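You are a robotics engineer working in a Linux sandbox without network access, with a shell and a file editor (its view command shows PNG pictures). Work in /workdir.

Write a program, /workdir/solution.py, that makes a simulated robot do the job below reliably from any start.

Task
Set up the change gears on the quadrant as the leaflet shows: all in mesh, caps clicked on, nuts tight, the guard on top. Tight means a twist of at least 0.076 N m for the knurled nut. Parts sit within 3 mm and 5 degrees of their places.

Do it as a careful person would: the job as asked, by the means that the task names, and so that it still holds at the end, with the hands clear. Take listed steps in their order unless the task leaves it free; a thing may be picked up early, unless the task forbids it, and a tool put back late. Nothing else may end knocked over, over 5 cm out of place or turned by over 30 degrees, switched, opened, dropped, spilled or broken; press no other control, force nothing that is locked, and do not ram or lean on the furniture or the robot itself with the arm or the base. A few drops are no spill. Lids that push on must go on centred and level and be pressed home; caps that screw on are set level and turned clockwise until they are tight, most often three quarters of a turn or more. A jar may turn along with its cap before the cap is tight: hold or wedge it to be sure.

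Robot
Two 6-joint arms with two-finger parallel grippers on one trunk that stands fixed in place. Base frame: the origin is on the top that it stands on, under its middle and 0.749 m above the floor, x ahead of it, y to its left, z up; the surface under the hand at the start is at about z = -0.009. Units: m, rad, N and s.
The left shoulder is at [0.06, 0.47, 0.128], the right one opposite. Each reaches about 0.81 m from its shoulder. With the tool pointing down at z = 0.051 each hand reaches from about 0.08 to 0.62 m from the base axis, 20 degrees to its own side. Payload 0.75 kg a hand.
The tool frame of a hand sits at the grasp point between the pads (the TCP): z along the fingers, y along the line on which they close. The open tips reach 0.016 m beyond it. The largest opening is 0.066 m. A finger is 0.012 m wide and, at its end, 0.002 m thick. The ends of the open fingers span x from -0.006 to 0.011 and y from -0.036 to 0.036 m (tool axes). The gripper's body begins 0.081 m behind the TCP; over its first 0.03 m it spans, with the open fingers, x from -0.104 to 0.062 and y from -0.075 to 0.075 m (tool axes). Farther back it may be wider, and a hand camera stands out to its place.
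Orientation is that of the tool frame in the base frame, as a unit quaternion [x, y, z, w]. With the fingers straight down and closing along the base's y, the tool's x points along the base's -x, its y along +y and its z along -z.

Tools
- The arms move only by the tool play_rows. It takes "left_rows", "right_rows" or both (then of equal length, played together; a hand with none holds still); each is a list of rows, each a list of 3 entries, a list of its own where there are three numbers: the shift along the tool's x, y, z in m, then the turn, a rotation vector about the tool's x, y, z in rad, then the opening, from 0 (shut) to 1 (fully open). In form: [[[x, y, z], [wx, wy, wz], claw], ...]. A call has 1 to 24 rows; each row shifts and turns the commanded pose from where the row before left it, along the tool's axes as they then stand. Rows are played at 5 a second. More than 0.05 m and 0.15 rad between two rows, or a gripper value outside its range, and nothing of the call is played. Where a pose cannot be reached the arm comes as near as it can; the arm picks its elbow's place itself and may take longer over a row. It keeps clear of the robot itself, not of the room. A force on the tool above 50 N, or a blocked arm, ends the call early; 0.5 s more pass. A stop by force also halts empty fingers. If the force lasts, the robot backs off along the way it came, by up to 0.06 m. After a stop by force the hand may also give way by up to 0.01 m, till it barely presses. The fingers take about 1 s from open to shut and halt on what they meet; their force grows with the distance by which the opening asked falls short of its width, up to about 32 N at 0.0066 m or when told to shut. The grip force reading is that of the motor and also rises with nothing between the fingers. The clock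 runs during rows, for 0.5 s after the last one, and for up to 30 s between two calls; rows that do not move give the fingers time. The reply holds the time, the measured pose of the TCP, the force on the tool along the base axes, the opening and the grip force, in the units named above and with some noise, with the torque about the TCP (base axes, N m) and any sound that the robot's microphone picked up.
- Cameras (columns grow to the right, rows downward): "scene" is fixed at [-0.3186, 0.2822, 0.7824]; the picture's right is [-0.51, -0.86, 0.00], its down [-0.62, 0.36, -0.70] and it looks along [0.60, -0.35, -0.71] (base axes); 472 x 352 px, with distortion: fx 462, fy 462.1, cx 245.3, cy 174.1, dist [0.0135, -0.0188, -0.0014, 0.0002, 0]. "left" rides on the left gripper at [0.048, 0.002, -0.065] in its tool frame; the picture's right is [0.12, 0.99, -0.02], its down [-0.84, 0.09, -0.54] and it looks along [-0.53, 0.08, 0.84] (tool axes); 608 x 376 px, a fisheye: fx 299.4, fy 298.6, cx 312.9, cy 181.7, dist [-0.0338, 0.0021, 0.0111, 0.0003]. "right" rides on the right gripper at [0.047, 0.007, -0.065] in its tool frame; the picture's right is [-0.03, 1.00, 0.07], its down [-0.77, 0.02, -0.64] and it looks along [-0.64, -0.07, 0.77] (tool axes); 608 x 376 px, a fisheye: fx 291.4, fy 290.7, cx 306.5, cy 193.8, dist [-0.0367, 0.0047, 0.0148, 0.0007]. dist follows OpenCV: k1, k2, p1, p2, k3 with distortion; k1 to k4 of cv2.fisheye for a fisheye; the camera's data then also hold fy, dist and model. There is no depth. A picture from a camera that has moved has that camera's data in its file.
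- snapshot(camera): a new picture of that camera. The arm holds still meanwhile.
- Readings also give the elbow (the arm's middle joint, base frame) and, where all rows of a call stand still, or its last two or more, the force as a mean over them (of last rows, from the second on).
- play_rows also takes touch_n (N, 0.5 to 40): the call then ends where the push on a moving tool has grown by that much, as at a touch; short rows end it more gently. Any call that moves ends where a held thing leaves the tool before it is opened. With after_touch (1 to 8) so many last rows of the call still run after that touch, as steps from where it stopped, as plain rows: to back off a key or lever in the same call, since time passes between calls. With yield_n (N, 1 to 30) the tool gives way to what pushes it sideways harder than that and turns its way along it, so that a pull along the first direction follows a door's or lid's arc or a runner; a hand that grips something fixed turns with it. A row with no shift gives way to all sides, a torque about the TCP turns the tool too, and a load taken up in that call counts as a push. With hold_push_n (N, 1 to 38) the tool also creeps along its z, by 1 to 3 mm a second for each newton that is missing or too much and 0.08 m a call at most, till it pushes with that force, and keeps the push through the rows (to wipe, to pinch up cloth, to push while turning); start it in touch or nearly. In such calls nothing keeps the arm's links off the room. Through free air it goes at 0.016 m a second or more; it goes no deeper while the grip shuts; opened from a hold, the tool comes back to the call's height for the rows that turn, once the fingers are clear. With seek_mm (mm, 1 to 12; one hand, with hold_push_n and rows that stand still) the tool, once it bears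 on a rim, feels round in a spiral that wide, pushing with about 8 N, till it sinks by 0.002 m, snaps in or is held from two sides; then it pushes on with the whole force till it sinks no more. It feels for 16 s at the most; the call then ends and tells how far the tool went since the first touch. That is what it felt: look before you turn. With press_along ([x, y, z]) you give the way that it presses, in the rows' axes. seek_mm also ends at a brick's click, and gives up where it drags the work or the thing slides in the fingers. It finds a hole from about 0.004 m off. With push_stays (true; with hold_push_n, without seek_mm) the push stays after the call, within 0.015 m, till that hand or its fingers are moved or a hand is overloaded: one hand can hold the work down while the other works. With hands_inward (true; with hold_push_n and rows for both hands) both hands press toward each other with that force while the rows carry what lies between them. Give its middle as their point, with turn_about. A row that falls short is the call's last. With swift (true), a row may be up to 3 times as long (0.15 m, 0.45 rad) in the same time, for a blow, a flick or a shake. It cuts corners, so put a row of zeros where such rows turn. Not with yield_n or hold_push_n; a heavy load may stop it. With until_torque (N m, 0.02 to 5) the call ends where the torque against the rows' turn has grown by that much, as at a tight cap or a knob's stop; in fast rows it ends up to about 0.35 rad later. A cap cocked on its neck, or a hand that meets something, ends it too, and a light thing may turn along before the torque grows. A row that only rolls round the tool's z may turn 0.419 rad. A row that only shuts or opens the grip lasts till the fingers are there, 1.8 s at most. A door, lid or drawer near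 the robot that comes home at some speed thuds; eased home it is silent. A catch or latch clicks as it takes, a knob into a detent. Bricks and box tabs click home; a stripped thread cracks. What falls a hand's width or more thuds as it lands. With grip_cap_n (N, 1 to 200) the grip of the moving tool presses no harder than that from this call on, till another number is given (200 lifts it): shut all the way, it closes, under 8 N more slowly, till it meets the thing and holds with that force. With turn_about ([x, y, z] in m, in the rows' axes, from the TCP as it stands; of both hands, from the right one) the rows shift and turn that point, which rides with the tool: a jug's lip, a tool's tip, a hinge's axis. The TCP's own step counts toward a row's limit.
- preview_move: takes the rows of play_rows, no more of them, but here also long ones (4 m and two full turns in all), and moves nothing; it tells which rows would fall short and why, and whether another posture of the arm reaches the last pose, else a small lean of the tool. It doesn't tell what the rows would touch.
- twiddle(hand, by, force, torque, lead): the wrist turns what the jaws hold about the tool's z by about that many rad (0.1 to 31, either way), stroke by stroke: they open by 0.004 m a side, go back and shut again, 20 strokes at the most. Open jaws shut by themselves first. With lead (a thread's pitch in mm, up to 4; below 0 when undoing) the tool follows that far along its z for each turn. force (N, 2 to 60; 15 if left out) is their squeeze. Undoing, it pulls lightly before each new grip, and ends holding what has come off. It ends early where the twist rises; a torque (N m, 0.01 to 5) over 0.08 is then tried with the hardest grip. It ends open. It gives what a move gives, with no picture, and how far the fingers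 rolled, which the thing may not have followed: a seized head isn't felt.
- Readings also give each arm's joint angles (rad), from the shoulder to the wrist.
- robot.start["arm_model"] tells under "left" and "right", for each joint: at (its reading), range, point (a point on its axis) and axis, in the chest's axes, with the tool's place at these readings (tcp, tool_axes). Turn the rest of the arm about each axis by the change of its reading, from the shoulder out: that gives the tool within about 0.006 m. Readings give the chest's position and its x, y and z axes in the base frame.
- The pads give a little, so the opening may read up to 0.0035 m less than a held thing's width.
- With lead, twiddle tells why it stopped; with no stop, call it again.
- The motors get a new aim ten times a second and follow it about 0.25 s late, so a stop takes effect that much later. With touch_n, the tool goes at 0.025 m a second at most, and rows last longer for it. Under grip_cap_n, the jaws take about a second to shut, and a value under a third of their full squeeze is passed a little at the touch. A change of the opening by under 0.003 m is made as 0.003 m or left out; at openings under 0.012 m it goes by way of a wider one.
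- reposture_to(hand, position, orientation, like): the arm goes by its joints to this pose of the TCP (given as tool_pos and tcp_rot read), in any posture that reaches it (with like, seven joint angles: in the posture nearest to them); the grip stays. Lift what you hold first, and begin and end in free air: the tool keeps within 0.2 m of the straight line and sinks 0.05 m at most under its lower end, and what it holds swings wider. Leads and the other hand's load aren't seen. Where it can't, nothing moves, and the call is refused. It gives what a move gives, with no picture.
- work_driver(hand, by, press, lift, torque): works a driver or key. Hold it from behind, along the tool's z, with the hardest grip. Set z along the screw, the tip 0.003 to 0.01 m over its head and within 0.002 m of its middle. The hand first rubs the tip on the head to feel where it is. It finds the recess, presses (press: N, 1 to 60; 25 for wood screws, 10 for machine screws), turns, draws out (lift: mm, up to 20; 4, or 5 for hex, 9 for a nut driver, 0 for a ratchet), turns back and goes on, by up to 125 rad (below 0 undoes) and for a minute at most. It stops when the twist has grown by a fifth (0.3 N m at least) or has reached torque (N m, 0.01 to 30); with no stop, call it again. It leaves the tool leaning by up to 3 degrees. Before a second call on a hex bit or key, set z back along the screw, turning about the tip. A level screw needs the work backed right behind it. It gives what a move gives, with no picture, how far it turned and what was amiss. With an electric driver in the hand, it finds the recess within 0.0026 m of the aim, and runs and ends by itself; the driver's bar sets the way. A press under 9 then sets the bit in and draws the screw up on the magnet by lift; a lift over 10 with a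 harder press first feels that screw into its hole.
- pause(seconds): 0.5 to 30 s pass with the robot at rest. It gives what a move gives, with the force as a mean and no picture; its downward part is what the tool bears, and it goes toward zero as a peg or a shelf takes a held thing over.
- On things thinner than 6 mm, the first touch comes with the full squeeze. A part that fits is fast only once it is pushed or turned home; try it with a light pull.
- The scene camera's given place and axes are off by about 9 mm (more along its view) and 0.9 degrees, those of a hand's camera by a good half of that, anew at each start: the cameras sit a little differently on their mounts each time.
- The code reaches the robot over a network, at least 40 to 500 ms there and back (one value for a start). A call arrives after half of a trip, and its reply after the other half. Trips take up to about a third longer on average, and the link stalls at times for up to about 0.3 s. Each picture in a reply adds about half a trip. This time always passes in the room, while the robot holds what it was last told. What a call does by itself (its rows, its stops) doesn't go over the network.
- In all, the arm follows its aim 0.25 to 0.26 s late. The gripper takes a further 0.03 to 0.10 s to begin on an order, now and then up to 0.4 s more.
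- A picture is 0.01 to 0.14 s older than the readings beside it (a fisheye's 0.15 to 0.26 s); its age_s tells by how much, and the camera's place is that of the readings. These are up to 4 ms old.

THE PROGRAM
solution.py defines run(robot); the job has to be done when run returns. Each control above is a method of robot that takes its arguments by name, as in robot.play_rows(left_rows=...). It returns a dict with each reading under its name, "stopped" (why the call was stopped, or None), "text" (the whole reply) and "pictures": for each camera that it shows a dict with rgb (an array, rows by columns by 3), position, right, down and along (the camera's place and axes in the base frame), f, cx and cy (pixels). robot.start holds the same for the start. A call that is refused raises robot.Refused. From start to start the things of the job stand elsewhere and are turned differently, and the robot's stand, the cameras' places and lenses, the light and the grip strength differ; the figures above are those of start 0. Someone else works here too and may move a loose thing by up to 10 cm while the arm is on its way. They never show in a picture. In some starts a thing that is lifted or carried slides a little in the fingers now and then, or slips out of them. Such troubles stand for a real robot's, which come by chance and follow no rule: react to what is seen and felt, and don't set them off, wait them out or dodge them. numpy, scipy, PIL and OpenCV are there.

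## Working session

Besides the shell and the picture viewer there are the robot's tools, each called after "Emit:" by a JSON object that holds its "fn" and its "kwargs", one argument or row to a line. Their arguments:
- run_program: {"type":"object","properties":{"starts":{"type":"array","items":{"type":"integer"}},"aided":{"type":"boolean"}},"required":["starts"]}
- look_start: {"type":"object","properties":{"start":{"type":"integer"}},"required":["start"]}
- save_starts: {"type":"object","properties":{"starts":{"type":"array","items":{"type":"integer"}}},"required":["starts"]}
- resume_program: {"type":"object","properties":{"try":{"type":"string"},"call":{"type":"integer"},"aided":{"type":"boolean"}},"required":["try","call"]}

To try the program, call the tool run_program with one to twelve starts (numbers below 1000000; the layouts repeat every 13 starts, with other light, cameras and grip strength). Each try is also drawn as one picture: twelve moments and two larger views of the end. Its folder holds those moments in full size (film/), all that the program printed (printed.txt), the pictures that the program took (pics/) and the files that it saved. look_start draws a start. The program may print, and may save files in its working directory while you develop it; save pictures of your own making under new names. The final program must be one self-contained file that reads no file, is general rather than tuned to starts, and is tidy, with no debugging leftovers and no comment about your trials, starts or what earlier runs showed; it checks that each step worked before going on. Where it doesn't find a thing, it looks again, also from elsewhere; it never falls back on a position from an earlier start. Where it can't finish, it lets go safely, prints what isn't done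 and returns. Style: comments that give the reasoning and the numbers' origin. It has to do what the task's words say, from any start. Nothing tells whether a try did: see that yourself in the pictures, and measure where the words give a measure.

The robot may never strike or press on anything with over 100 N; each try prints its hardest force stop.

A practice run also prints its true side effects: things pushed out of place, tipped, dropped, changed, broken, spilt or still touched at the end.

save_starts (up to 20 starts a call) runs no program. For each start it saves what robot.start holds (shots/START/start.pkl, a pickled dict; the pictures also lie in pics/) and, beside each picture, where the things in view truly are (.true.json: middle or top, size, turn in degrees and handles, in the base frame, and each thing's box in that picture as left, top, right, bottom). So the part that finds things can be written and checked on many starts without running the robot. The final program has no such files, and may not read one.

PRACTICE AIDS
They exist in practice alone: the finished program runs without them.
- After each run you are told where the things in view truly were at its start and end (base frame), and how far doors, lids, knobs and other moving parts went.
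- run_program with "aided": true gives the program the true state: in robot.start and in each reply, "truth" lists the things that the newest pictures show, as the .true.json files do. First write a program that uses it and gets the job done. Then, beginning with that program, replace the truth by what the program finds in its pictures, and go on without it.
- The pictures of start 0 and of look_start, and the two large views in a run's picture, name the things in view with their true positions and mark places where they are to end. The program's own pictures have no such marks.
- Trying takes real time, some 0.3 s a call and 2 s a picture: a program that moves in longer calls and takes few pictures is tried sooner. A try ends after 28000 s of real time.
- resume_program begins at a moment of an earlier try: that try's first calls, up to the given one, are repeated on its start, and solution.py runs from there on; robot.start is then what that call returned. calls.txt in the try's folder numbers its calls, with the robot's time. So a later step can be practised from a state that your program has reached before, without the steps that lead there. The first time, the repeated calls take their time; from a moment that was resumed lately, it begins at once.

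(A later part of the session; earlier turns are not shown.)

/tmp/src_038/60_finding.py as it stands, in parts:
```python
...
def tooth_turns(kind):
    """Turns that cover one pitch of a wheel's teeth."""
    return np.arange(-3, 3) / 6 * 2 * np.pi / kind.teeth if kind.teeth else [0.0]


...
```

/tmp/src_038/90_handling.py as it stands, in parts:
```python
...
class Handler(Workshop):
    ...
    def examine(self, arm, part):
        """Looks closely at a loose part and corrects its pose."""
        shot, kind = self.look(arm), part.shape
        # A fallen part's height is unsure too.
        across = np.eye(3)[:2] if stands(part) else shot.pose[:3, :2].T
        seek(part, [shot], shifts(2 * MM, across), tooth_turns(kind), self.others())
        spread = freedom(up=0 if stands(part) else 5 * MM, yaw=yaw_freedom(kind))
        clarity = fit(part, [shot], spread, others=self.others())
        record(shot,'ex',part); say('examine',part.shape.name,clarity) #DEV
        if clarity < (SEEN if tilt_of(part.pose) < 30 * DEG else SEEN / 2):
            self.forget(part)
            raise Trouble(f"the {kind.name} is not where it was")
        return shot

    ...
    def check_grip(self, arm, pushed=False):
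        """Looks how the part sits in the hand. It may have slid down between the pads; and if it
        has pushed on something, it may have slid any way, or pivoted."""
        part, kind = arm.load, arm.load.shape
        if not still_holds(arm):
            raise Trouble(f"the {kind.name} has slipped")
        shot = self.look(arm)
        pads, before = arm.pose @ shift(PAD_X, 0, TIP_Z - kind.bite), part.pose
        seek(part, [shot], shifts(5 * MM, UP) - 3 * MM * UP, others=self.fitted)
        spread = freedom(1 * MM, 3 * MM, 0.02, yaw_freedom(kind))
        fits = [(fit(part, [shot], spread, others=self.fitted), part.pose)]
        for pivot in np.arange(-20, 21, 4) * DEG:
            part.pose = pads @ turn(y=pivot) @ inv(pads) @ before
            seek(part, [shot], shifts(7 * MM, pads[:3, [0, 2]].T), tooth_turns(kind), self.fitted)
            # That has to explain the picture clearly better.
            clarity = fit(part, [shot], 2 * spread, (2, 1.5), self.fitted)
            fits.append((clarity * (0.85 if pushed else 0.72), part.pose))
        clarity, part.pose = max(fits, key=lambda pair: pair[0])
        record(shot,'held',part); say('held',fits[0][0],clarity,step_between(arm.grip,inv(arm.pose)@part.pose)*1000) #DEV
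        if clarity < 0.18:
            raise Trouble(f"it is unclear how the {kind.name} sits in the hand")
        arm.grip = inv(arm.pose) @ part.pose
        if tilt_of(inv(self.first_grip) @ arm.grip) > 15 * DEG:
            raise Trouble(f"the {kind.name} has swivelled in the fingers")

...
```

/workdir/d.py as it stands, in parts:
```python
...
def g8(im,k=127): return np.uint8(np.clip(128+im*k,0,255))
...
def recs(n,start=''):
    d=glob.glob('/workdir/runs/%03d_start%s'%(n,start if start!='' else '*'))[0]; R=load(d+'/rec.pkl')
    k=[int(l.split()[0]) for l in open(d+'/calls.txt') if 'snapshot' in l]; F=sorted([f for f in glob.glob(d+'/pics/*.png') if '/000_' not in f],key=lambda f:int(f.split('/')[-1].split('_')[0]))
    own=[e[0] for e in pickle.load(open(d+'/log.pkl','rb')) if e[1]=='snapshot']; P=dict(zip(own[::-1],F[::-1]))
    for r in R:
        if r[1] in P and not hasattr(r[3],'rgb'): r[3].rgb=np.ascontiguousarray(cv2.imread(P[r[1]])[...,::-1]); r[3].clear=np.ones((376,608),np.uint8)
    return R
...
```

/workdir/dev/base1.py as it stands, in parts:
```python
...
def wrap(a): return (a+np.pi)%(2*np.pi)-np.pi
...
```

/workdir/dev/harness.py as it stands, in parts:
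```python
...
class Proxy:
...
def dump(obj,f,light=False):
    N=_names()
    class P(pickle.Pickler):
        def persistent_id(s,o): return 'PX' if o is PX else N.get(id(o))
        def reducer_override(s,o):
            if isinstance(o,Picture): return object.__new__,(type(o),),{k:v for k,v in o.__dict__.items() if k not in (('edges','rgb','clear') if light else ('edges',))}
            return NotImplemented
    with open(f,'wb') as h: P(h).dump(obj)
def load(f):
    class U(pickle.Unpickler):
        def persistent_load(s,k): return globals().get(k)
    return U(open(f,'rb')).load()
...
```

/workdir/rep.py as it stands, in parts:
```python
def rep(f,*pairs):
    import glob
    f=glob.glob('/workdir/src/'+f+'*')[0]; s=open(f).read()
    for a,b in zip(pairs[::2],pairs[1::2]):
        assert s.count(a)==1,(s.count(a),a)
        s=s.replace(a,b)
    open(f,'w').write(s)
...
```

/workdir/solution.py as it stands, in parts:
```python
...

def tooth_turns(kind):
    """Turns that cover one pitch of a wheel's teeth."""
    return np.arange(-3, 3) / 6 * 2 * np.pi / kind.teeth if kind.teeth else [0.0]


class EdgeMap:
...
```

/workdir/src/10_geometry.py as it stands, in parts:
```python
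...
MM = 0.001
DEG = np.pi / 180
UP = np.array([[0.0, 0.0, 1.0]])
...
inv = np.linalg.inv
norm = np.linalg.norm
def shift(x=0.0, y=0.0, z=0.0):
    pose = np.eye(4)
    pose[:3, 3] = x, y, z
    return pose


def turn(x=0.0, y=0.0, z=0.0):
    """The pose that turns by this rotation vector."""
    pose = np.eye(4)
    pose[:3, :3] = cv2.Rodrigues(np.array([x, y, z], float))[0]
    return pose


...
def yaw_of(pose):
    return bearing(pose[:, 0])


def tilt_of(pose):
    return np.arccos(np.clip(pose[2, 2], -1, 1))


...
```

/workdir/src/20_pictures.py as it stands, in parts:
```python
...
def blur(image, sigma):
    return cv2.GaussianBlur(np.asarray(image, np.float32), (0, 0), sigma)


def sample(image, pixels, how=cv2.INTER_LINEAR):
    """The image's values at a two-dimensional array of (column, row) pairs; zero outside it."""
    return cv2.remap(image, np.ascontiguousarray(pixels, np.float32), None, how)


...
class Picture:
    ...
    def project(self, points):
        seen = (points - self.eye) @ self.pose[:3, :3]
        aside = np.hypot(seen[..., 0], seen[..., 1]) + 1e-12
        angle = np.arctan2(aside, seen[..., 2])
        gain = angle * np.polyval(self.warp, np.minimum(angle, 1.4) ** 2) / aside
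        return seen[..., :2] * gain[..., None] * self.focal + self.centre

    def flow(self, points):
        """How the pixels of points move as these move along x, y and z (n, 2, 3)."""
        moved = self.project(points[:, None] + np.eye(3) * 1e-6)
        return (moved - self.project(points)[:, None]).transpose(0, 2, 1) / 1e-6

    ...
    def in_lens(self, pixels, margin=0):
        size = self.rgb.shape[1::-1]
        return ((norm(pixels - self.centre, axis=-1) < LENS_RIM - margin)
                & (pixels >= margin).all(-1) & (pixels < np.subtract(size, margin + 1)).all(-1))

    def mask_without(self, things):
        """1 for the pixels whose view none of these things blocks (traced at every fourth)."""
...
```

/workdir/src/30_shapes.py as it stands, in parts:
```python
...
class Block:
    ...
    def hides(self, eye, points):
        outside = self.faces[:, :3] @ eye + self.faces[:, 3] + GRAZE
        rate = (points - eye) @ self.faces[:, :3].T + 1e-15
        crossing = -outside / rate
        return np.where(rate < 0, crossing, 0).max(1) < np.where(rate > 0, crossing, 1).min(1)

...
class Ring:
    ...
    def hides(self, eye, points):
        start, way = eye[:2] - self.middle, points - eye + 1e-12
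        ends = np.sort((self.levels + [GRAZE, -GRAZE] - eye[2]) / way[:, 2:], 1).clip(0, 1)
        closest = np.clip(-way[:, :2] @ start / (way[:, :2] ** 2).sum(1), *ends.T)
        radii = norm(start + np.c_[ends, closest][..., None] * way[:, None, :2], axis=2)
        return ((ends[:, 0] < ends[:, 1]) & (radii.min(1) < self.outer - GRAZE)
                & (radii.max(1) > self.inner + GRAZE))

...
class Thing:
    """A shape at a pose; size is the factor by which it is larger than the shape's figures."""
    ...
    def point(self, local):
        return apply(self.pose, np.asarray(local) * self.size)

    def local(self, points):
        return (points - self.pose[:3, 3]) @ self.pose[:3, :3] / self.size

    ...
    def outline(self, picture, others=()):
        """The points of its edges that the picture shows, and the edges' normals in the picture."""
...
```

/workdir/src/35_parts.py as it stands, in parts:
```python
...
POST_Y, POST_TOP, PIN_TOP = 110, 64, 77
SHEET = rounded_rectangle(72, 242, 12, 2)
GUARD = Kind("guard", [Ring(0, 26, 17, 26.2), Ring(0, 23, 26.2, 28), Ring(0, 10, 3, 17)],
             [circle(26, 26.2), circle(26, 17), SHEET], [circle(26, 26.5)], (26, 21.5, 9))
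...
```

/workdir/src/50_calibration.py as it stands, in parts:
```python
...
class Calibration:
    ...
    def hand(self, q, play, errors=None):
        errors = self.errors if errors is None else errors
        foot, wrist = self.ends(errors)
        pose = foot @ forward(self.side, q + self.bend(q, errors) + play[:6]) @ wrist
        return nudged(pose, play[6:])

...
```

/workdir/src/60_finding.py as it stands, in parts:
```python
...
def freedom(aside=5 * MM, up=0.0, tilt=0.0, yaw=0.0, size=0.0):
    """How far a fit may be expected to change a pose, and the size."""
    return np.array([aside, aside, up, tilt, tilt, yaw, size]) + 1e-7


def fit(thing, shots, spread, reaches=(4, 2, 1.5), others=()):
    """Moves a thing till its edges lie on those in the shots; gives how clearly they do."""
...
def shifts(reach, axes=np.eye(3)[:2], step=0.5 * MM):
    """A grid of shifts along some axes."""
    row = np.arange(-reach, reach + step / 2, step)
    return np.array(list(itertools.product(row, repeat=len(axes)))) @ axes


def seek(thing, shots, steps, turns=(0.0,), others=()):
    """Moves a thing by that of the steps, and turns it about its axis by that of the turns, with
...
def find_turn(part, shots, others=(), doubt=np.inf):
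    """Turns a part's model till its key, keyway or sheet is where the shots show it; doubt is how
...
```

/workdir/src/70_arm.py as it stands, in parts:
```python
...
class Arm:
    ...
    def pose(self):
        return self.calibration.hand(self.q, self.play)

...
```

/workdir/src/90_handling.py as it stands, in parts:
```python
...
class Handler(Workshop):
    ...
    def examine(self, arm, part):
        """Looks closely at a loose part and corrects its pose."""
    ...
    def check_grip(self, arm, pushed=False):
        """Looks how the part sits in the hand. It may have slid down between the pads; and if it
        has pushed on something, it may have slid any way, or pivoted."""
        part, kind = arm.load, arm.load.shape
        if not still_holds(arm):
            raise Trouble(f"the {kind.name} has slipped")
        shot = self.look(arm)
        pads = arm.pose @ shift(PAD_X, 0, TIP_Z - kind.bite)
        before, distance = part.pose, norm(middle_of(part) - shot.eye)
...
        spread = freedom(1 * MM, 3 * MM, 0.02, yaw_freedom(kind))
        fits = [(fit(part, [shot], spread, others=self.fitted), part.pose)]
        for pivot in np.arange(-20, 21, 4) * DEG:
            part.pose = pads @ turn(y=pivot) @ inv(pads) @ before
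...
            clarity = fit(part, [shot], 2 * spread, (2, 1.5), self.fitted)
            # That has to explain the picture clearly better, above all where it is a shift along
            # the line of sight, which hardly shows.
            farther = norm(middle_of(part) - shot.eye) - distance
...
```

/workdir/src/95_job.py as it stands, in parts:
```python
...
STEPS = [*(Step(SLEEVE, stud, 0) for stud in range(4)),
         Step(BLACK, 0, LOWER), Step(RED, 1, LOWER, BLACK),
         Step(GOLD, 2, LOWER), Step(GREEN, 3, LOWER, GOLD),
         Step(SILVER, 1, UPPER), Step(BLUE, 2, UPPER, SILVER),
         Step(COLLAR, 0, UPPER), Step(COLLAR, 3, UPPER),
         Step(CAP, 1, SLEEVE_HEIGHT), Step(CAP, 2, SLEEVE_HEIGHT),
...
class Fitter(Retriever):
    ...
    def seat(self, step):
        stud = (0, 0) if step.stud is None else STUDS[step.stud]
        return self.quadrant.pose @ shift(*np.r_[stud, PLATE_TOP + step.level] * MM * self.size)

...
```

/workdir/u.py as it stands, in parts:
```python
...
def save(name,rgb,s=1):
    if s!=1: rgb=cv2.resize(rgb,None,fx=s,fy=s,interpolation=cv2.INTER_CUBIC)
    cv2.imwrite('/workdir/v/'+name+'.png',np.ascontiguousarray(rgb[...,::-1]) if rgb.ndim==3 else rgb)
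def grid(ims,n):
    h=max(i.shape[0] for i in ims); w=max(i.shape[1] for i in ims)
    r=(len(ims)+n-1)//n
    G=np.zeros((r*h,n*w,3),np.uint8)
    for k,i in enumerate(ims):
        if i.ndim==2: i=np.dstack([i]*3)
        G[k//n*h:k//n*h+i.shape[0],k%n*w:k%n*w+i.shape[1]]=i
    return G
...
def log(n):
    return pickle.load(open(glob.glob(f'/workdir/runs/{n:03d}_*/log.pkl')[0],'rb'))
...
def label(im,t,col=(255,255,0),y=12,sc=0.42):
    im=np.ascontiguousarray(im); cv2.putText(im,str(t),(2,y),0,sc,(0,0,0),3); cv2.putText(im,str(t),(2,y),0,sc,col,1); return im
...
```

View /workdir/v/a.png

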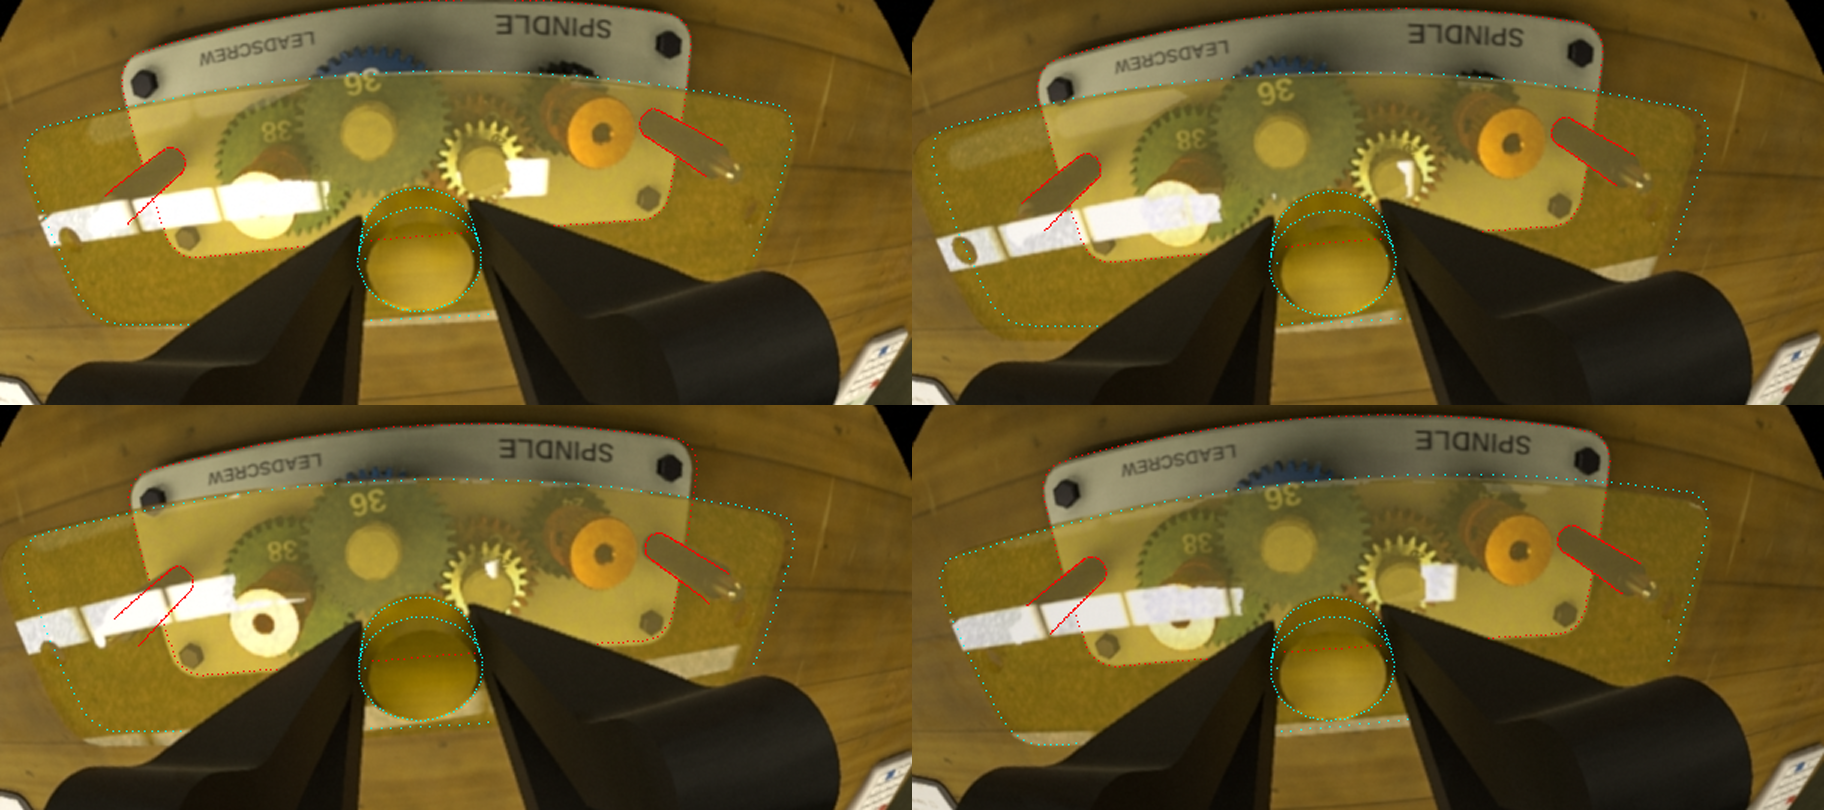

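```bash
cd /workdir && grep -c 'farther = norm' src/90_handling.py; cat > /tmp/e.py <<'E'
from rep import *
rep('60','''def tooth_turns(kind):
    """Turns that cover one pitch of a wheel's teeth."""
    return''','''def tooth_turns(kind):
    """Turns that cover one pitch of a wheel's teeth, or the doubt about the guard's sheet."""
    if kind is GUARD:
        return np.arange(-7, 8) * DEG
    return''')
rep('90','''        seek(part, [shot], shifts(5 * MM, UP) - 3 * MM * UP, others=self.fitted)
''','''        # The guard's round knob may also have rolled between them.
        turns = tooth_turns(kind) if kind is GUARD else [0.0]
        seek(part, [shot], shifts(5 * MM, UP) - 3 * MM * UP, turns, self.fitted)
''')
E
PYTHONPATH=. python /tmp/e.py; sed -i 's/tooth_turns/trial_turns/g' src/*.py dev/*.py; grep -n 'trial_turns' src/*.py | cut -c1-150
cat > /tmp/a.py <<'E'
exec(open('d.py').read())
say=record=lambda *a:0
for d in sorted(glob.glob('runs/028_start*')+glob.glob('runs/03[26]_start*')+glob.glob('runs/040_start*')):
    n,s=int(d[5:8]),int(d[14:]); A=[r for r in load(d+'/rec.pkl') if r[4][0].shape is GUARD]
    if not A: continue
    R=[r for r in recs(n,s) if r[4][0].shape is GUARD]; cks=sorted(int(f.split('ck')[-1][:-4]) for f in glob.glob(d+'/ck*.pkl')); w=load(d+'/ck%d.pkl'%cks[-2]); o=[]
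    w.loose=[]
    for _,k,tag,x,T in R:
        w.look=lambda arm:x; e=[]
        for a in (-4,0,2.5):
            p=copy.copy(T[0]); p.pose=p.pose@turn(z=a*DEG)
            try:
                if tag=='held':
                    class A: load=p; pose=x.hand.pose; grip=inv(x.hand.pose)@p.pose; gap=.025
                    w.first_grip=A.grip; w.check_grip(A)
                elif tag=='ex': w.examine(None,p)
                else: continue
                e.append('%.1f'%(wrap(yaw_of(p.pose)-yaw_of(T[0].pose))/DEG))
            except Trouble: e.append('X')
        if e and any(v=='X' or abs(float(v))>.6 for v in e): o.append(tag[0]+':'+','.join(e))
    print(n,s,*o)
E
time python /tmp/a.py
```

```text
1
src/60_finding.py:66:def trial_turns(kind):
src/60_finding.py:256:                seek(part, near, shifts((3 if kind.teeth else 1) * MM), trial_turns(kind))
src/62_fallen.py:118:        seek(part, shots, shifts(1.5 * MM, np.eye(3)[:3 - resting]), trial_turns(kind), others)
src/90_handling.py:70:        seek(part, [shot], shifts(2 * MM, across), trial_turns(kind), self.others())
src/90_handling.py:81:        seek(part, [shot], shifts(0), trial_turns(part.shape), self.others())
src/90_handling.py:197:        turns = trial_turns(kind) if kind is GUARD else [0.0]
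src/90_handling.py:203:            seek(part, [shot], shifts(7 * MM, pads[:3, [0, 2]].T), trial_turns(kind), self.fitted)
src/95_job.py:146:            seek(part, [shot], some, trial_turns(kind), self.others())
28 40 e:-5.3,-5.3,-4.6 e:-1.1,-1.1,-1.2 e:1.1,1.1,1.4 h:1.9,1.9,1.6
28 41 e:0.0,0.0,-1.6 h:-0.7,-0.7,-0.4
28 48 e:-0.7,-0.7,-0.6 e:0.0,0.0,0.7
28 51 e:1.0,1.0,0.9 e:1.1,1.1,1.3 e:1.2,1.2,1.5
32 15 e:1.0,1.0,0.8 e:0.8,0.8,0.6
32 20 e:0.8,0.8,0.7 h:-0.9,-0.9,-1.1 h:-0.8,-0.8,-0.6
36 26 e:-1.1,-1.1,-0.5 e:2.1,2.1,1.5 h:-1.2,-1.2,-1.4
36 27 e:X,X,X e:0.9,0.9,0.7 e:0.8,0.8,0.7
36 31 e:0.9,0.9,0.5
36 37 e:-1.0,-1.0,-0.7 e:-0.8,-0.8,-0.8 h:-0.8,-0.8,0.2
40 103
40 105 e:-1.8,-1.8,-1.6 e:-1.3,-1.3,-1.6 e:1.0,1.0,0.9 h:1.1,1.1,1.6
40 35 e:-0.8,-0.8,0.1 e:0.8,0.8,0.8
40 52 e:-1.1,-1.1,0.6 e:-1.0,-1.0,-1.2 h:-0.8,-0.8,-0.6 h:-5.2,-5.2,-0.2
40 54 e:0.8,0.8,0.6 e:1.1,1.1,1.4 e:1.8,1.8,1.5
real	4m5.333s
user	4m12.080s
sys	0m4.499s
```

```bash
cd /workdir && cat > dev/gset.py <<'E'
exec(open('d.py').read())
S=[]
for d in sorted(glob.glob('runs/02[468]_start*')+glob.glob('runs/03[26]_start*')+glob.glob('runs/04[0-9]_start*')):
    try: A=[r for r in load(d+'/rec.pkl') if r[4][0].shape is GUARD]
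    except Exception: continue
    n,s=int(d[5:8]),int(d[14:])
    if not A or A[-1][2]!='stud': continue
    R=[r for r in recs(n,s) if r[4][0].shape is GUARD]; cks=sorted(int(f.split('ck')[-1][:-4]) for f in glob.glob(d+'/ck*.pkl')); w=load(d+'/ck%d.pkl'%cks[-1])
    def tr(x):
        t=[u for u in x.truth or [] if u['name']=='gear guard']
        return t and ([v for k,v in t[0].items() if 'turn' in k or 'yaw' in k][0]*DEG,np.array(t[0]['centre']),t[0]['tilt'])
    y0,c0,_=tr(R[-1][3]); seat=w.seat(STEPS[-1])
    for _,k,tag,x,T in R:
        if tr(x) and hasattr(x,'rgb'):
            y,c,t=tr(x); x.truth=None; x.clear=x.mask_without([x.hand])
            S.append(dict(n=n,s=s,k=k,tag=tag,x=x,g=T[0],yaw=y-y0+yaw_of(seat),c=seat[:3,3]+c-c0,tilt=t,fitted=w.fitted[:16],q=w.quadrant))
dump(S,'dev/gset.pkl'); print(len(S))
ims=[]
for e in [e for e in S if e['tag']=='held' and e['s'] in (54,52,40,105)]:
    x=e['x']; L=np.log(blur(x.rgb,.8)+20); t=L[...,1]-L[...,2]; ims.append(label(np.dstack([g8(t-np.median(t[x.clear>0]),300)]*3)[20:290].copy(),'%d %d'%(e['s'],e['k'])))
save('a',grid(ims,3))
E
python dev/gset.py
```

```text
162
```

View /workdir/v/a.png

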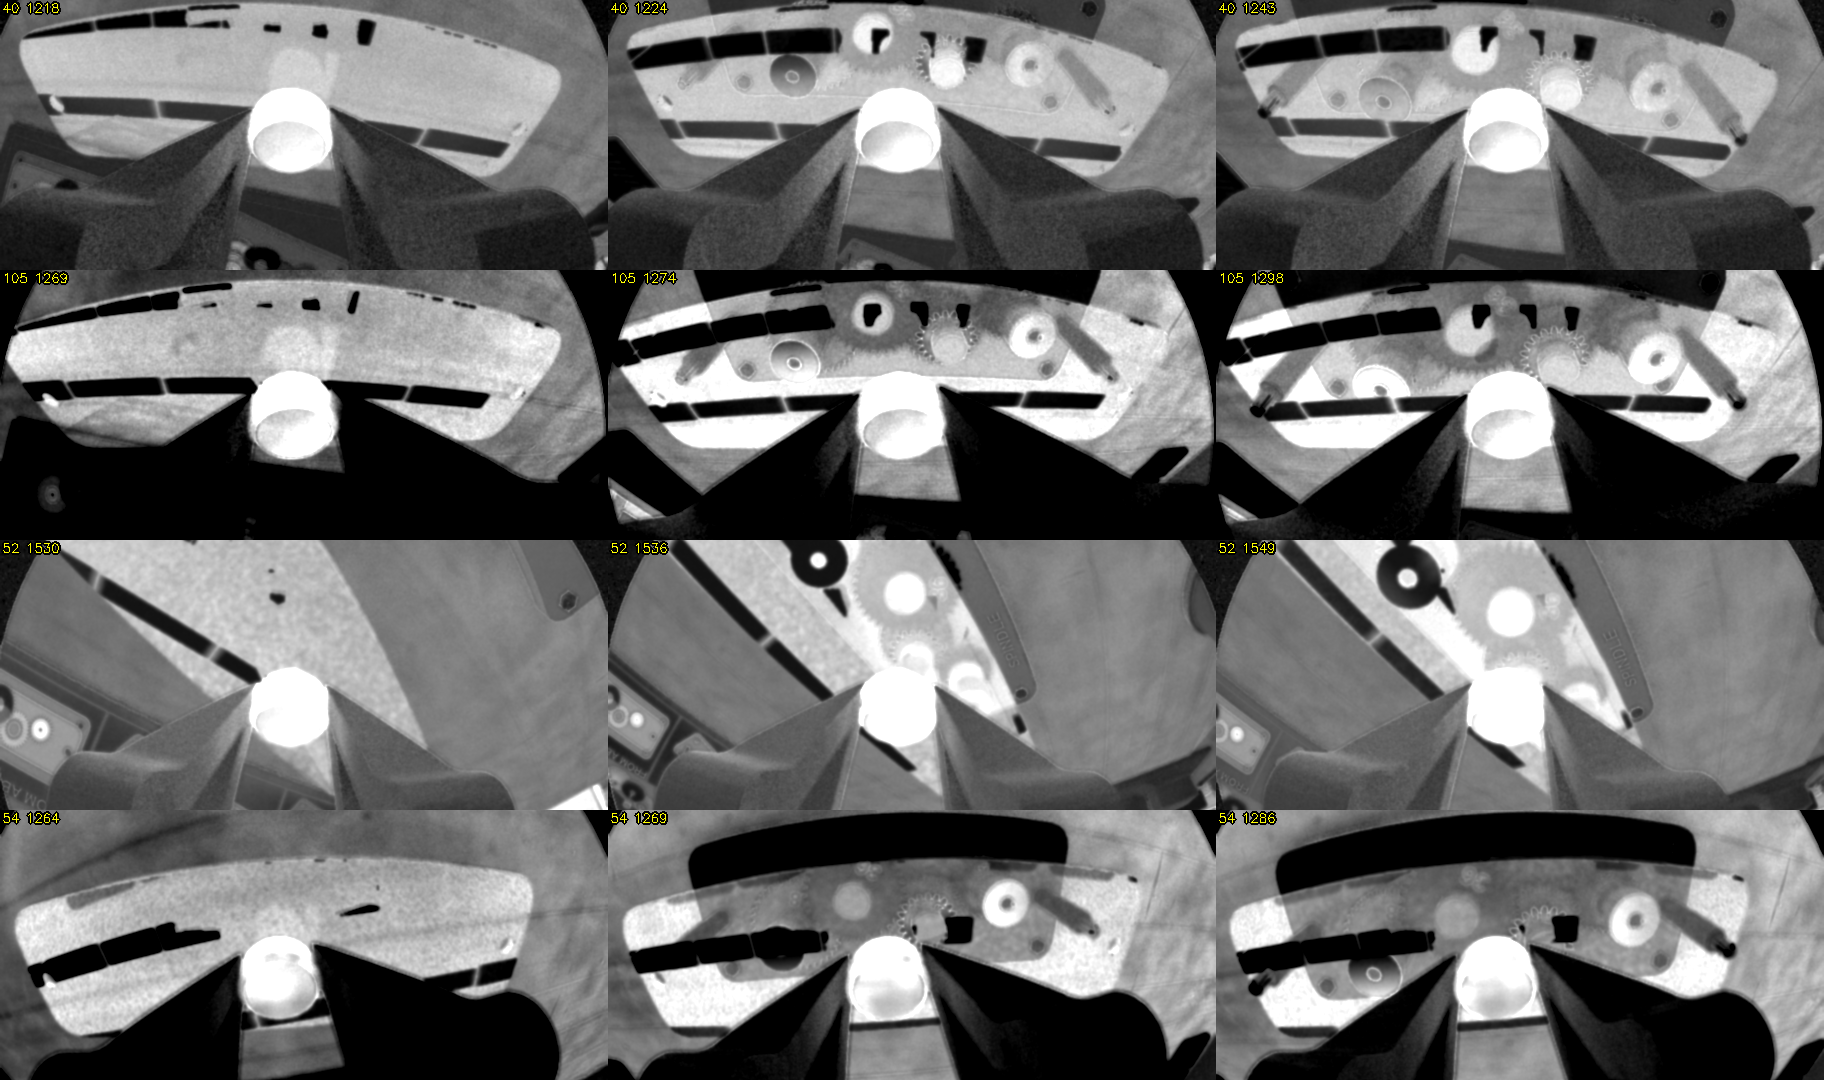

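```bash
cd /workdir && grep -o '"turn[^,]*,' shots/100/pics/000_scene.true.json | head -3; cat > /tmp/a.py <<'E'
exec(open('d.py').read())
S=load('dev/gset.pkl')[int(sys.argv[1])::2]
def tinted(shot,k,mix):
    s=copy.copy(shot); s.__dict__.pop('edges',0); L=np.log(blur(shot.rgb,.6)+20); t=(L[...,1]-L[...,2])*k
    s.rgb=np.dstack([t,t,shot.rgb[...,1]*np.float32(mix)]); return s
def signed(thing,shot,steps,turns):
    L=np.log(blur(shot.rgb,1.2)+20); t=L[...,1]-L[...,2]
    G=cv2.merge([cv2.Sobel(t,-1,*o,scale=1/8) for o in ((1,0),(0,1))]); G/=np.hypot(norm(G,axis=2),.01)[...,None]
    start=thing.pose; sc=[]
    for a in turns:
        thing.pose=start@turn(z=a); P,N=thing.outline(shot,[shot.hand]); px=shot.project(P)
        N=N*np.sign(((shot.project(thing.point(thing.local(P)*[.99,.99,1]))-px)*N).sum(1))[:,None]
        px=px[:,None]+steps@shot.flow(P).transpose(0,2,1)
        sc.append(np.einsum('nkd,nd->k',sample(G,px),N)/(len(P)+10))
    sc=np.array(sc); i,j=np.unravel_index(sc.argmax(),sc.shape); thing.pose=shift(*steps[j])@start@turn(z=turns[i]); return sc.max()
out=collections.defaultdict(list); rng=np.random.default_rng(0)
for e in S:
    x=e['x']
    if e['tag']=='key' or e['tilt']>3: continue
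    held=e['tag']!='ex'; T=np.arange(-14,15)*.5*DEG
    steps=shifts(5*MM,UP)-3*MM*UP if held else shifts(2*MM); spread=freedom(1*MM,3*MM,.02,.05) if held else freedom(yaw=.05)
    xt,xm=tinted(x,250,0),tinted(x,200,.7)
    for a in (-4.2,0.3,2.6):
        p0=shift(*(e['g'].pose[:3,3]+rng.normal(0,.0003,3)*[1,1,3*held]))@turn(z=e['yaw']+a*DEG)
        def go(name,f):
            g=Thing(GUARD,p0,e['g'].size); c=f(g); out[name,e['tag']].append((wrap(yaw_of(g.pose)-e['yaw'],np.pi)/DEG,c,norm((g.pose-e['g'].pose)[:2,3])*1000,tilt_of(g.pose)/DEG,(g.pose[2,3]-e['c'][2])*1000))
        go('old',lambda g:(seek(g,[x],steps),fit(g,[x],spread))[1])
        go('tint',lambda g:(seek(g,[xt],steps,T),fit(g,[xt],spread))[1])
        go('mix',lambda g:(seek(g,[xm],steps,T),fit(g,[xm],spread))[1])
        go('sig+plain',lambda g:(signed(g,x,steps,T),fit(g,[x],spread,(2,1.5)))[1])
        go('sig+tint',lambda g:(signed(g,x,steps,T),fit(g,[xt],spread))[1])
        go('sig+mix',lambda g:(signed(g,x,steps,T),fit(g,[xm],spread))[1])
pickle.dump(dict(out),open('/tmp/g%s.pkl'%sys.argv[1],'wb'))
E
cat > /tmp/b.py <<'E'
import pickle,numpy as np,collections
o=collections.defaultdict(list)
for i in (0,1):
    for k,v in pickle.load(open('/tmp/g%d.pkl'%i,'rb')).items(): o[k]+=v
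for k in sorted(o,key=lambda k:k[::-1]):
    v=np.array(o[k]); P=lambda a,q:np.percentile(a,q).round(2); print(k,len(v),'yaw',P(abs(v[:,0]),[50,90,98,100]),'cl',P(v[:,1],[0,5,50]),'xy',P(v[:,2],[50,98]),'tilt',P(v[:,3],[50,98]),'z',P(v[:,4],[2,50,98]))
E
(python /tmp/a.py 0 & python /tmp/a.py 1; wait); python /tmp/b.py
```

```text
('mix', 'ex') 210 yaw [0.54 1.2  2.19 8.58] cl [0.05 0.29 0.37] xy [0.28 1.1 ] tilt [0. 0.] z [-0.14  0.03  0.69]
('old', 'ex') 210 yaw [2.51 4.22 4.3  4.67] cl [0.04 0.27 0.37] xy [0.02 0.31] tilt [0. 0.] z [-0.14  0.03  0.69]
('sig+mix', 'ex') 210 yaw [0.46 0.95 4.11 9.64] cl [0.03 0.22 0.35] xy [0.55 2.23] tilt [0. 0.] z [-0.14  0.03  0.69]
('sig+plain', 'ex') 210 yaw [0.32 0.98 4.15 9.7 ] cl [0.01 0.16 0.34] xy [0.18 1.98] tilt [0. 0.] z [-0.14  0.03  0.69]
('sig+tint', 'ex') 210 yaw [0.5  0.96 4.18 9.59] cl [0.03 0.21 0.35] xy [0.65 2.46] tilt [0. 0.] z [-0.14  0.03  0.69]
('tint', 'ex') 210 yaw [0.52 1.43 5.57 9.6 ] cl [0.05 0.29 0.37] xy [0.43 1.99] tilt [0. 0.] z [-0.14  0.03  0.69]
('mix', 'held') 189 yaw [0.28 1.09 1.84 4.85] cl [0.24 0.28 0.36] xy [0.32 0.72] tilt [0.06 0.18] z [-1.25  0.11  1.85]
('old', 'held') 189 yaw [2.49 4.22 4.3  4.63] cl [0.12 0.16 0.25] xy [0.28 0.86] tilt [0.07 0.18] z [-1.76 -0.14  1.84]
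('sig+mix', 'held') 189 yaw [0.26 0.82 2.06 3.16] cl [0.11 0.21 0.35] xy [0.32 0.81] tilt [0.07 0.17] z [-7.58  0.23  2.37]
('sig+plain', 'held') 189 yaw [0.3  0.92 2.19 3.23] cl [0.1  0.16 0.27] xy [0.28 0.85] tilt [0.06 0.15] z [-7.43  0.26  2.29]
('sig+tint', 'held') 189 yaw [0.27 0.74 2.06 3.16] cl [0.12 0.21 0.35] xy [0.33 0.8 ] tilt [0.07 0.17] z [-7.72  0.28  2.53]
('tint', 'held') 189 yaw [0.31 1.41 1.95 5.64] cl [0.25 0.29 0.35] xy [0.35 0.74] tilt [0.06 0.21] z [-1.24  0.13  1.84]
('mix', 'stud') 63 yaw [0.1  0.37 0.42 0.43] cl [0.25 0.34 0.45] xy [0.37 0.6 ] tilt [0.1  0.21] z [-1.    1.53  2.29]
('old', 'stud') 63 yaw [2.54 4.24 4.38 4.46] cl [0.19 0.27 0.33] xy [0.25 0.57] tilt [0.08 0.21] z [-2.02  0.23  1.86]
('sig+mix', 'stud') 63 yaw [0.12 0.27 0.42 0.48] cl [0.29 0.34 0.45] xy [0.33 0.57] tilt [0.1 0.2] z [-1.    1.95  2.69]
('sig+plain', 'stud') 63 yaw [0.16 0.56 0.7  0.78] cl [0.21 0.24 0.34] xy [0.31 0.56] tilt [0.08 0.19] z [-0.9   1.72  2.88]
('sig+tint', 'stud') 63 yaw [0.12 0.28 0.39 0.45] cl [0.32 0.35 0.47] xy [0.32 0.56] tilt [0.1  0.21] z [-0.94  2.05  2.72]
('tint', 'stud') 63 yaw [0.15 0.36 0.44 0.52] cl [0.27 0.34 0.47] xy [0.34 0.62] tilt [0.12 0.24] z [-0.94  1.67  2.38]
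```

```bash
cd /workdir && cat > /tmp/c.py <<'E'
exec(open('d.py').read())
S=load('dev/gset.pkl')
def field(shot):
    L=np.log(blur(shot.rgb,1.0)+20); t=L[...,1]-L[...,2]
    G=cv2.merge([cv2.Sobel(t,-1,*o,scale=1/8) for o in ((1,0),(0,1))]); return G/np.hypot(norm(G,axis=2),.04)[...,None]
for tags in (('stud',),('ex','key'),('held',)):
  A=np.zeros((2,7,13)); N=np.zeros((2,1,1))
  for e in S:
    if e['tag'] not in tags or e['tilt']>1 or tilt_of(e['g'].pose)>.03: continue
    x=e['x']; g=copy.copy(e['g']); G=field(x)
    if e['tag']=='stud': g.pose=e['q'].pose@shift(z=POST_TOP*MM*g.size)
    for m in (0,1):
        sel=abs(SHEET[:,4-m])>.999; E=SHEET[sel]; out=np.zeros((len(E),3)); out[:,m]=np.sign(E[:,m])
        P=g.point(E[:,:3]); ok=x.in_lens(x.project(P),8)&~x.hand.hides(x.eye,P)&~g.hides(x.eye,P); E,out=E[ok],out[ok]
        if not len(E): continue
        N[m]+=len(E)
        for i,z in enumerate(range(0,7)):
            for j,d in enumerate(np.arange(-6,7)*.5):
                Q=E[:,:3]+out*d*MM; Q[:,2]=z*MM; px=x.project(g.point(Q)); al=x.project(g.point(Q+1e-5*E[:,3:]))-px; n=al[:,::-1]*[-1,1]/norm(al,axis=1)[:,None]
                n*=np.sign(((x.project(g.point(Q-out*MM))-px)*n).sum(1))[:,None]; A[m,i,j]+=(sample(G,px[None])[0]*n).sum()
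  print(tags); print(np.hstack((A/N*100).round().astype(int)))
E
python /tmp/c.py
```

```text
('stud',)
[[ 4 12 23 35 44 48 49 51 49 45 42 40 40 12 13 13 12 11  8  6  6  8 15 23 32 38]
 [ 5 11 21 32 43 51 59 64 63 55 46 41 37 13 13 11  8  6  5  7 13 22 31 38 42 43]
 [ 5 10 18 31 47 61 72 76 71 59 47 38 30 11  9  6  5  7 13 21 30 37 42 44 44 43]
 [ 3  8 18 36 56 72 80 81 75 60 43 29 19  7  5  6 11 20 29 37 42 44 45 44 41 36]
 [ 3 11 25 46 65 78 84 82 74 56 35 18  8  6 11 19 28 36 41 44 45 44 42 37 30 24]
 [ 9 20 36 54 69 79 82 78 67 47 25 10  3 18 27 35 41 45 46 45 43 38 31 24 18 12]
 [20 32 43 56 67 75 76 69 56 39 20  7  2 34 41 45 46 46 43 39 32 25 18 12  7  4]]
('ex', 'key')
[[  0  -2  -5  -6  -1   7  14  18  19  18  19  19  19 -10 -16 -22 -27 -32 -35 -36 -32 -22  -6  13  28  39]
 [ -3  -6  -8  -9  -3   8  20  30  32  28  24  21  19 -22 -27 -32 -35 -36 -33 -23  -7  13  30  42  48  52]
 [ -8  -9 -10  -8  -1  15  31  41  41  33  25  20  15 -32 -35 -36 -33 -23  -7  14  32  44  51  54  54  53]
 [-10 -10  -8  -2   9  25  39  46  44  34  24  15   9 -35 -32 -22  -6  14  33  45  52  55  55  54  49  43]
 [-11  -7   0   9  20  31  41  46  44  33  19   9   3 -21  -5  15  34  47  54  56  56  54  50  43  33  23]
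 [ -5   2  12  20  26  33  39  42  39  28  14   4   0  16  35  48  54  56  56  54  49  42  32  22  13   7]
 [  5  14  21  24  27  30  33  34  31  23  11   3  -1  47  54  56  56  53  48  40  30  20  12   6   3   1]]
('held',)
[[ 7 11 17 28 43 49 47 35 18  7  4  4  4  3  5  8  9 10 10  9 10 12 14 18 23 27]
 [ 7 10 16 25 40 48 48 39 22  9  5  5  6  9 10 10 10 10 11 13 16 20 25 30 36 40]
 [ 7 10 14 22 35 46 49 44 28 13  8  7  8 11 10 11 12 14 18 22 28 33 39 43 46 46]
 [ 6  9 12 18 31 44 50 48 35 19 11 10  9 11 13 16 20 25 31 37 42 45 47 47 46 44]
 [ 6  7 11 16 29 43 51 51 42 25 14 10  8 18 23 29 35 41 45 47 48 47 45 42 37 31]
 [ 5  7 12 17 28 42 51 52 45 29 14  7  4 33 39 44 47 48 48 47 44 39 33 27 21 16]
 [ 8 10 13 18 26 40 48 50 45 30 14  5  2 46 48 49 48 45 41 35 29 22 17 12  8  6]]
```

```bash
cd /workdir && sed -i 's/SHEET = rounded_rectangle(72, 242, 12, 2)/SHEET = rounded_rectangle(72.3, 242.5, 12, 4)/' src/35_parts.py && python - <<'E'
s=open('/tmp/a.py').read()
s=s.replace("norm(G,axis=2),.01)","norm(G,axis=2),.02)").replace("(g.pose[2,3]-e['c'][2])*1000))","(g.pose[2,3]-e['c'][2])*1000,e['s'],e['k']))")
s=s.replace("        go('old',","        if 0: go('old',").replace("        go('tint',","        if 0: go('tint',")
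s=s.replace("pickle.dump(","""        go('3sig+mix',lambda g:(seek(g,[x],steps),signed(g,x,shifts(1.5*MM,step=.75*MM),T),fit(g,[xm],spread))[-1])
        go('turn+mix',lambda g:(seek(g,[x],steps),find_turn(g,[x],(),.15),fit(g,[xm],spread))[-1])
        go('turn+plain',lambda g:(seek(g,[x],steps),find_turn(g,[x],(),.15),fit(g,[x],spread))[-1])
pickle.dump(""")
open('/tmp/a.py','w').write(s)
s=open('/tmp/b.py').read()
s=s.replace("[2,50,98]))","[2,50,98]),sorted({(int(a[5]),int(a[6])) for a in v if abs(a[0])>1.3})[:6])")
open('/tmp/b.py','w').write(s)
E
(python /tmp/a.py 0 & python /tmp/a.py 1; wait); python /tmp/b.py
```

```text
('3sig+mix', 'ex') 210 yaw [0.36 0.75 1.39 8.67] cl [0.03 0.31 0.5 ] xy [0.3 1.2] tilt [0. 0.] z [-0.14  0.03  0.69] [(10, 1223), (27, 1439)]
('mix', 'ex') 210 yaw [0.31 0.68 0.89 8.15] cl [0.05 0.38 0.51] xy [0.19 0.85] tilt [0. 0.] z [-0.14  0.03  0.69] [(27, 1439)]
('sig+mix', 'ex') 210 yaw [0.28 0.73 1.24 9.6 ] cl [0.03 0.31 0.5 ] xy [0.3  1.31] tilt [0. 0.] z [-0.14  0.03  0.69] [(10, 1223), (27, 1439)]
('sig+plain', 'ex') 210 yaw [0.33 0.76 1.3  9.64] cl [0.02 0.2  0.45] xy [0.11 1.69] tilt [0. 0.] z [-0.14  0.03  0.69] [(10, 1223), (27, 1439), (40, 1210)]
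('sig+tint', 'ex') 210 yaw [0.3  0.76 1.19 9.6 ] cl [0.03 0.32 0.47] xy [0.43 1.32] tilt [0. 0.] z [-0.14  0.03  0.69] [(10, 1223), (27, 1439)]
('turn+mix', 'ex') 210 yaw [0.34 0.84 5.1  6.89] cl [0.03 0.38 0.51] xy [0.19 0.59] tilt [0. 0.] z [-0.14  0.03  0.69] [(3, 1305), (10, 1223), (27, 1439), (41, 1222), (54, 1261)]
('turn+plain', 'ex') 210 yaw [0.33 0.79 4.99 6.87] cl [0.03 0.34 0.47] xy [0.02 0.34] tilt [0. 0.] z [-0.14  0.03  0.69] [(3, 1305), (10, 1223), (20, 2545), (20, 2547), (27, 1439), (41, 1222)]
('3sig+mix', 'held') 189 yaw [0.27 0.7  3.07 6.66] cl [0.11 0.25 0.44] xy [0.59 1.71] tilt [0.11 0.27] z [-1.72  0.    1.14] [(26, 1582), (37, 1848), (52, 1536), (54, 1269), (54, 1286)]
('mix', 'held') 189 yaw [0.26 0.68 1.01 1.59] cl [0.29 0.35 0.47] xy [0.33 0.75] tilt [0.12 0.26] z [-1.11  0.16  1.12] [(26, 1566)]
('sig+mix', 'held') 189 yaw [0.24 0.72 1.15 1.77] cl [0.07 0.28 0.44] xy [0.33 0.82] tilt [0.1  0.26] z [-8.3  -0.03  1.08] [(26, 1582)]
('sig+plain', 'held') 189 yaw [0.26 0.72 1.28 1.45] cl [0.07 0.2  0.34] xy [0.31 0.82] tilt [0.07 0.21] z [-8.19 -0.04  1.01] [(26, 1582)]
('sig+tint', 'held') 189 yaw [0.25 0.74 1.13 1.85] cl [0.09 0.27 0.43] xy [0.33 0.79] tilt [0.11 0.27] z [-8.34 -0.08  1.11] [(26, 1582)]
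('turn+mix', 'held') 189 yaw [0.29 0.96 2.59 5.37] cl [0.17 0.29 0.45] xy [0.33 0.74] tilt [0.1  0.26] z [-1.8  -0.05  0.88] [(10, 1249), (11, 1116), (20, 2555), (20, 2585), (26, 1566), (26, 1582)]
('turn+plain', 'held') 189 yaw [0.3  1.06 2.64 5.48] cl [0.15 0.23 0.37] xy [0.29 0.73] tilt [0.09 0.24] z [-2.12 -0.02  0.88] [(10, 1249), (20, 2585), (26, 1566), (26, 1582), (35, 1285), (37, 1821)]
('3sig+mix', 'stud') 63 yaw [0.2  0.62 1.31 1.35] cl [0.26 0.34 0.48] xy [0.83 1.55] tilt [0.09 0.22] z [-1.69 -0.37  0.47] [(41, 1251)]
('mix', 'stud') 63 yaw [0.07 0.22 0.36 0.47] cl [0.39 0.44 0.54] xy [0.33 0.56] tilt [0.09 0.16] z [-0.69  0.01  0.89] []
('sig+mix', 'stud') 63 yaw [0.06 0.23 0.4  0.45] cl [0.31 0.4  0.51] xy [0.33 0.64] tilt [0.09 0.19] z [-0.63  0.3   1.36] []
('sig+plain', 'stud') 63 yaw [0.17 0.43 0.52 0.61] cl [0.25 0.27 0.43] xy [0.28 0.56] tilt [0.07 0.18] z [-0.68  0.49  1.88] []
('sig+tint', 'stud') 63 yaw [0.07 0.25 0.43 0.46] cl [0.32 0.39 0.49] xy [0.32 0.61] tilt [0.09 0.2 ] z [-0.64  0.35  1.47] []
('turn+mix', 'stud') 63 yaw [0.06 0.21 0.34 0.47] cl [0.39 0.43 0.54] xy [0.32 0.56] tilt [0.08 0.18] z [-0.92 -0.09  0.88] []
('turn+plain', 'stud') 63 yaw [0.21 0.4  0.58 0.62] cl [0.31 0.33 0.46] xy [0.27 0.58] tilt [0.07 0.19] z [-1.19  0.06  0.85] []
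```

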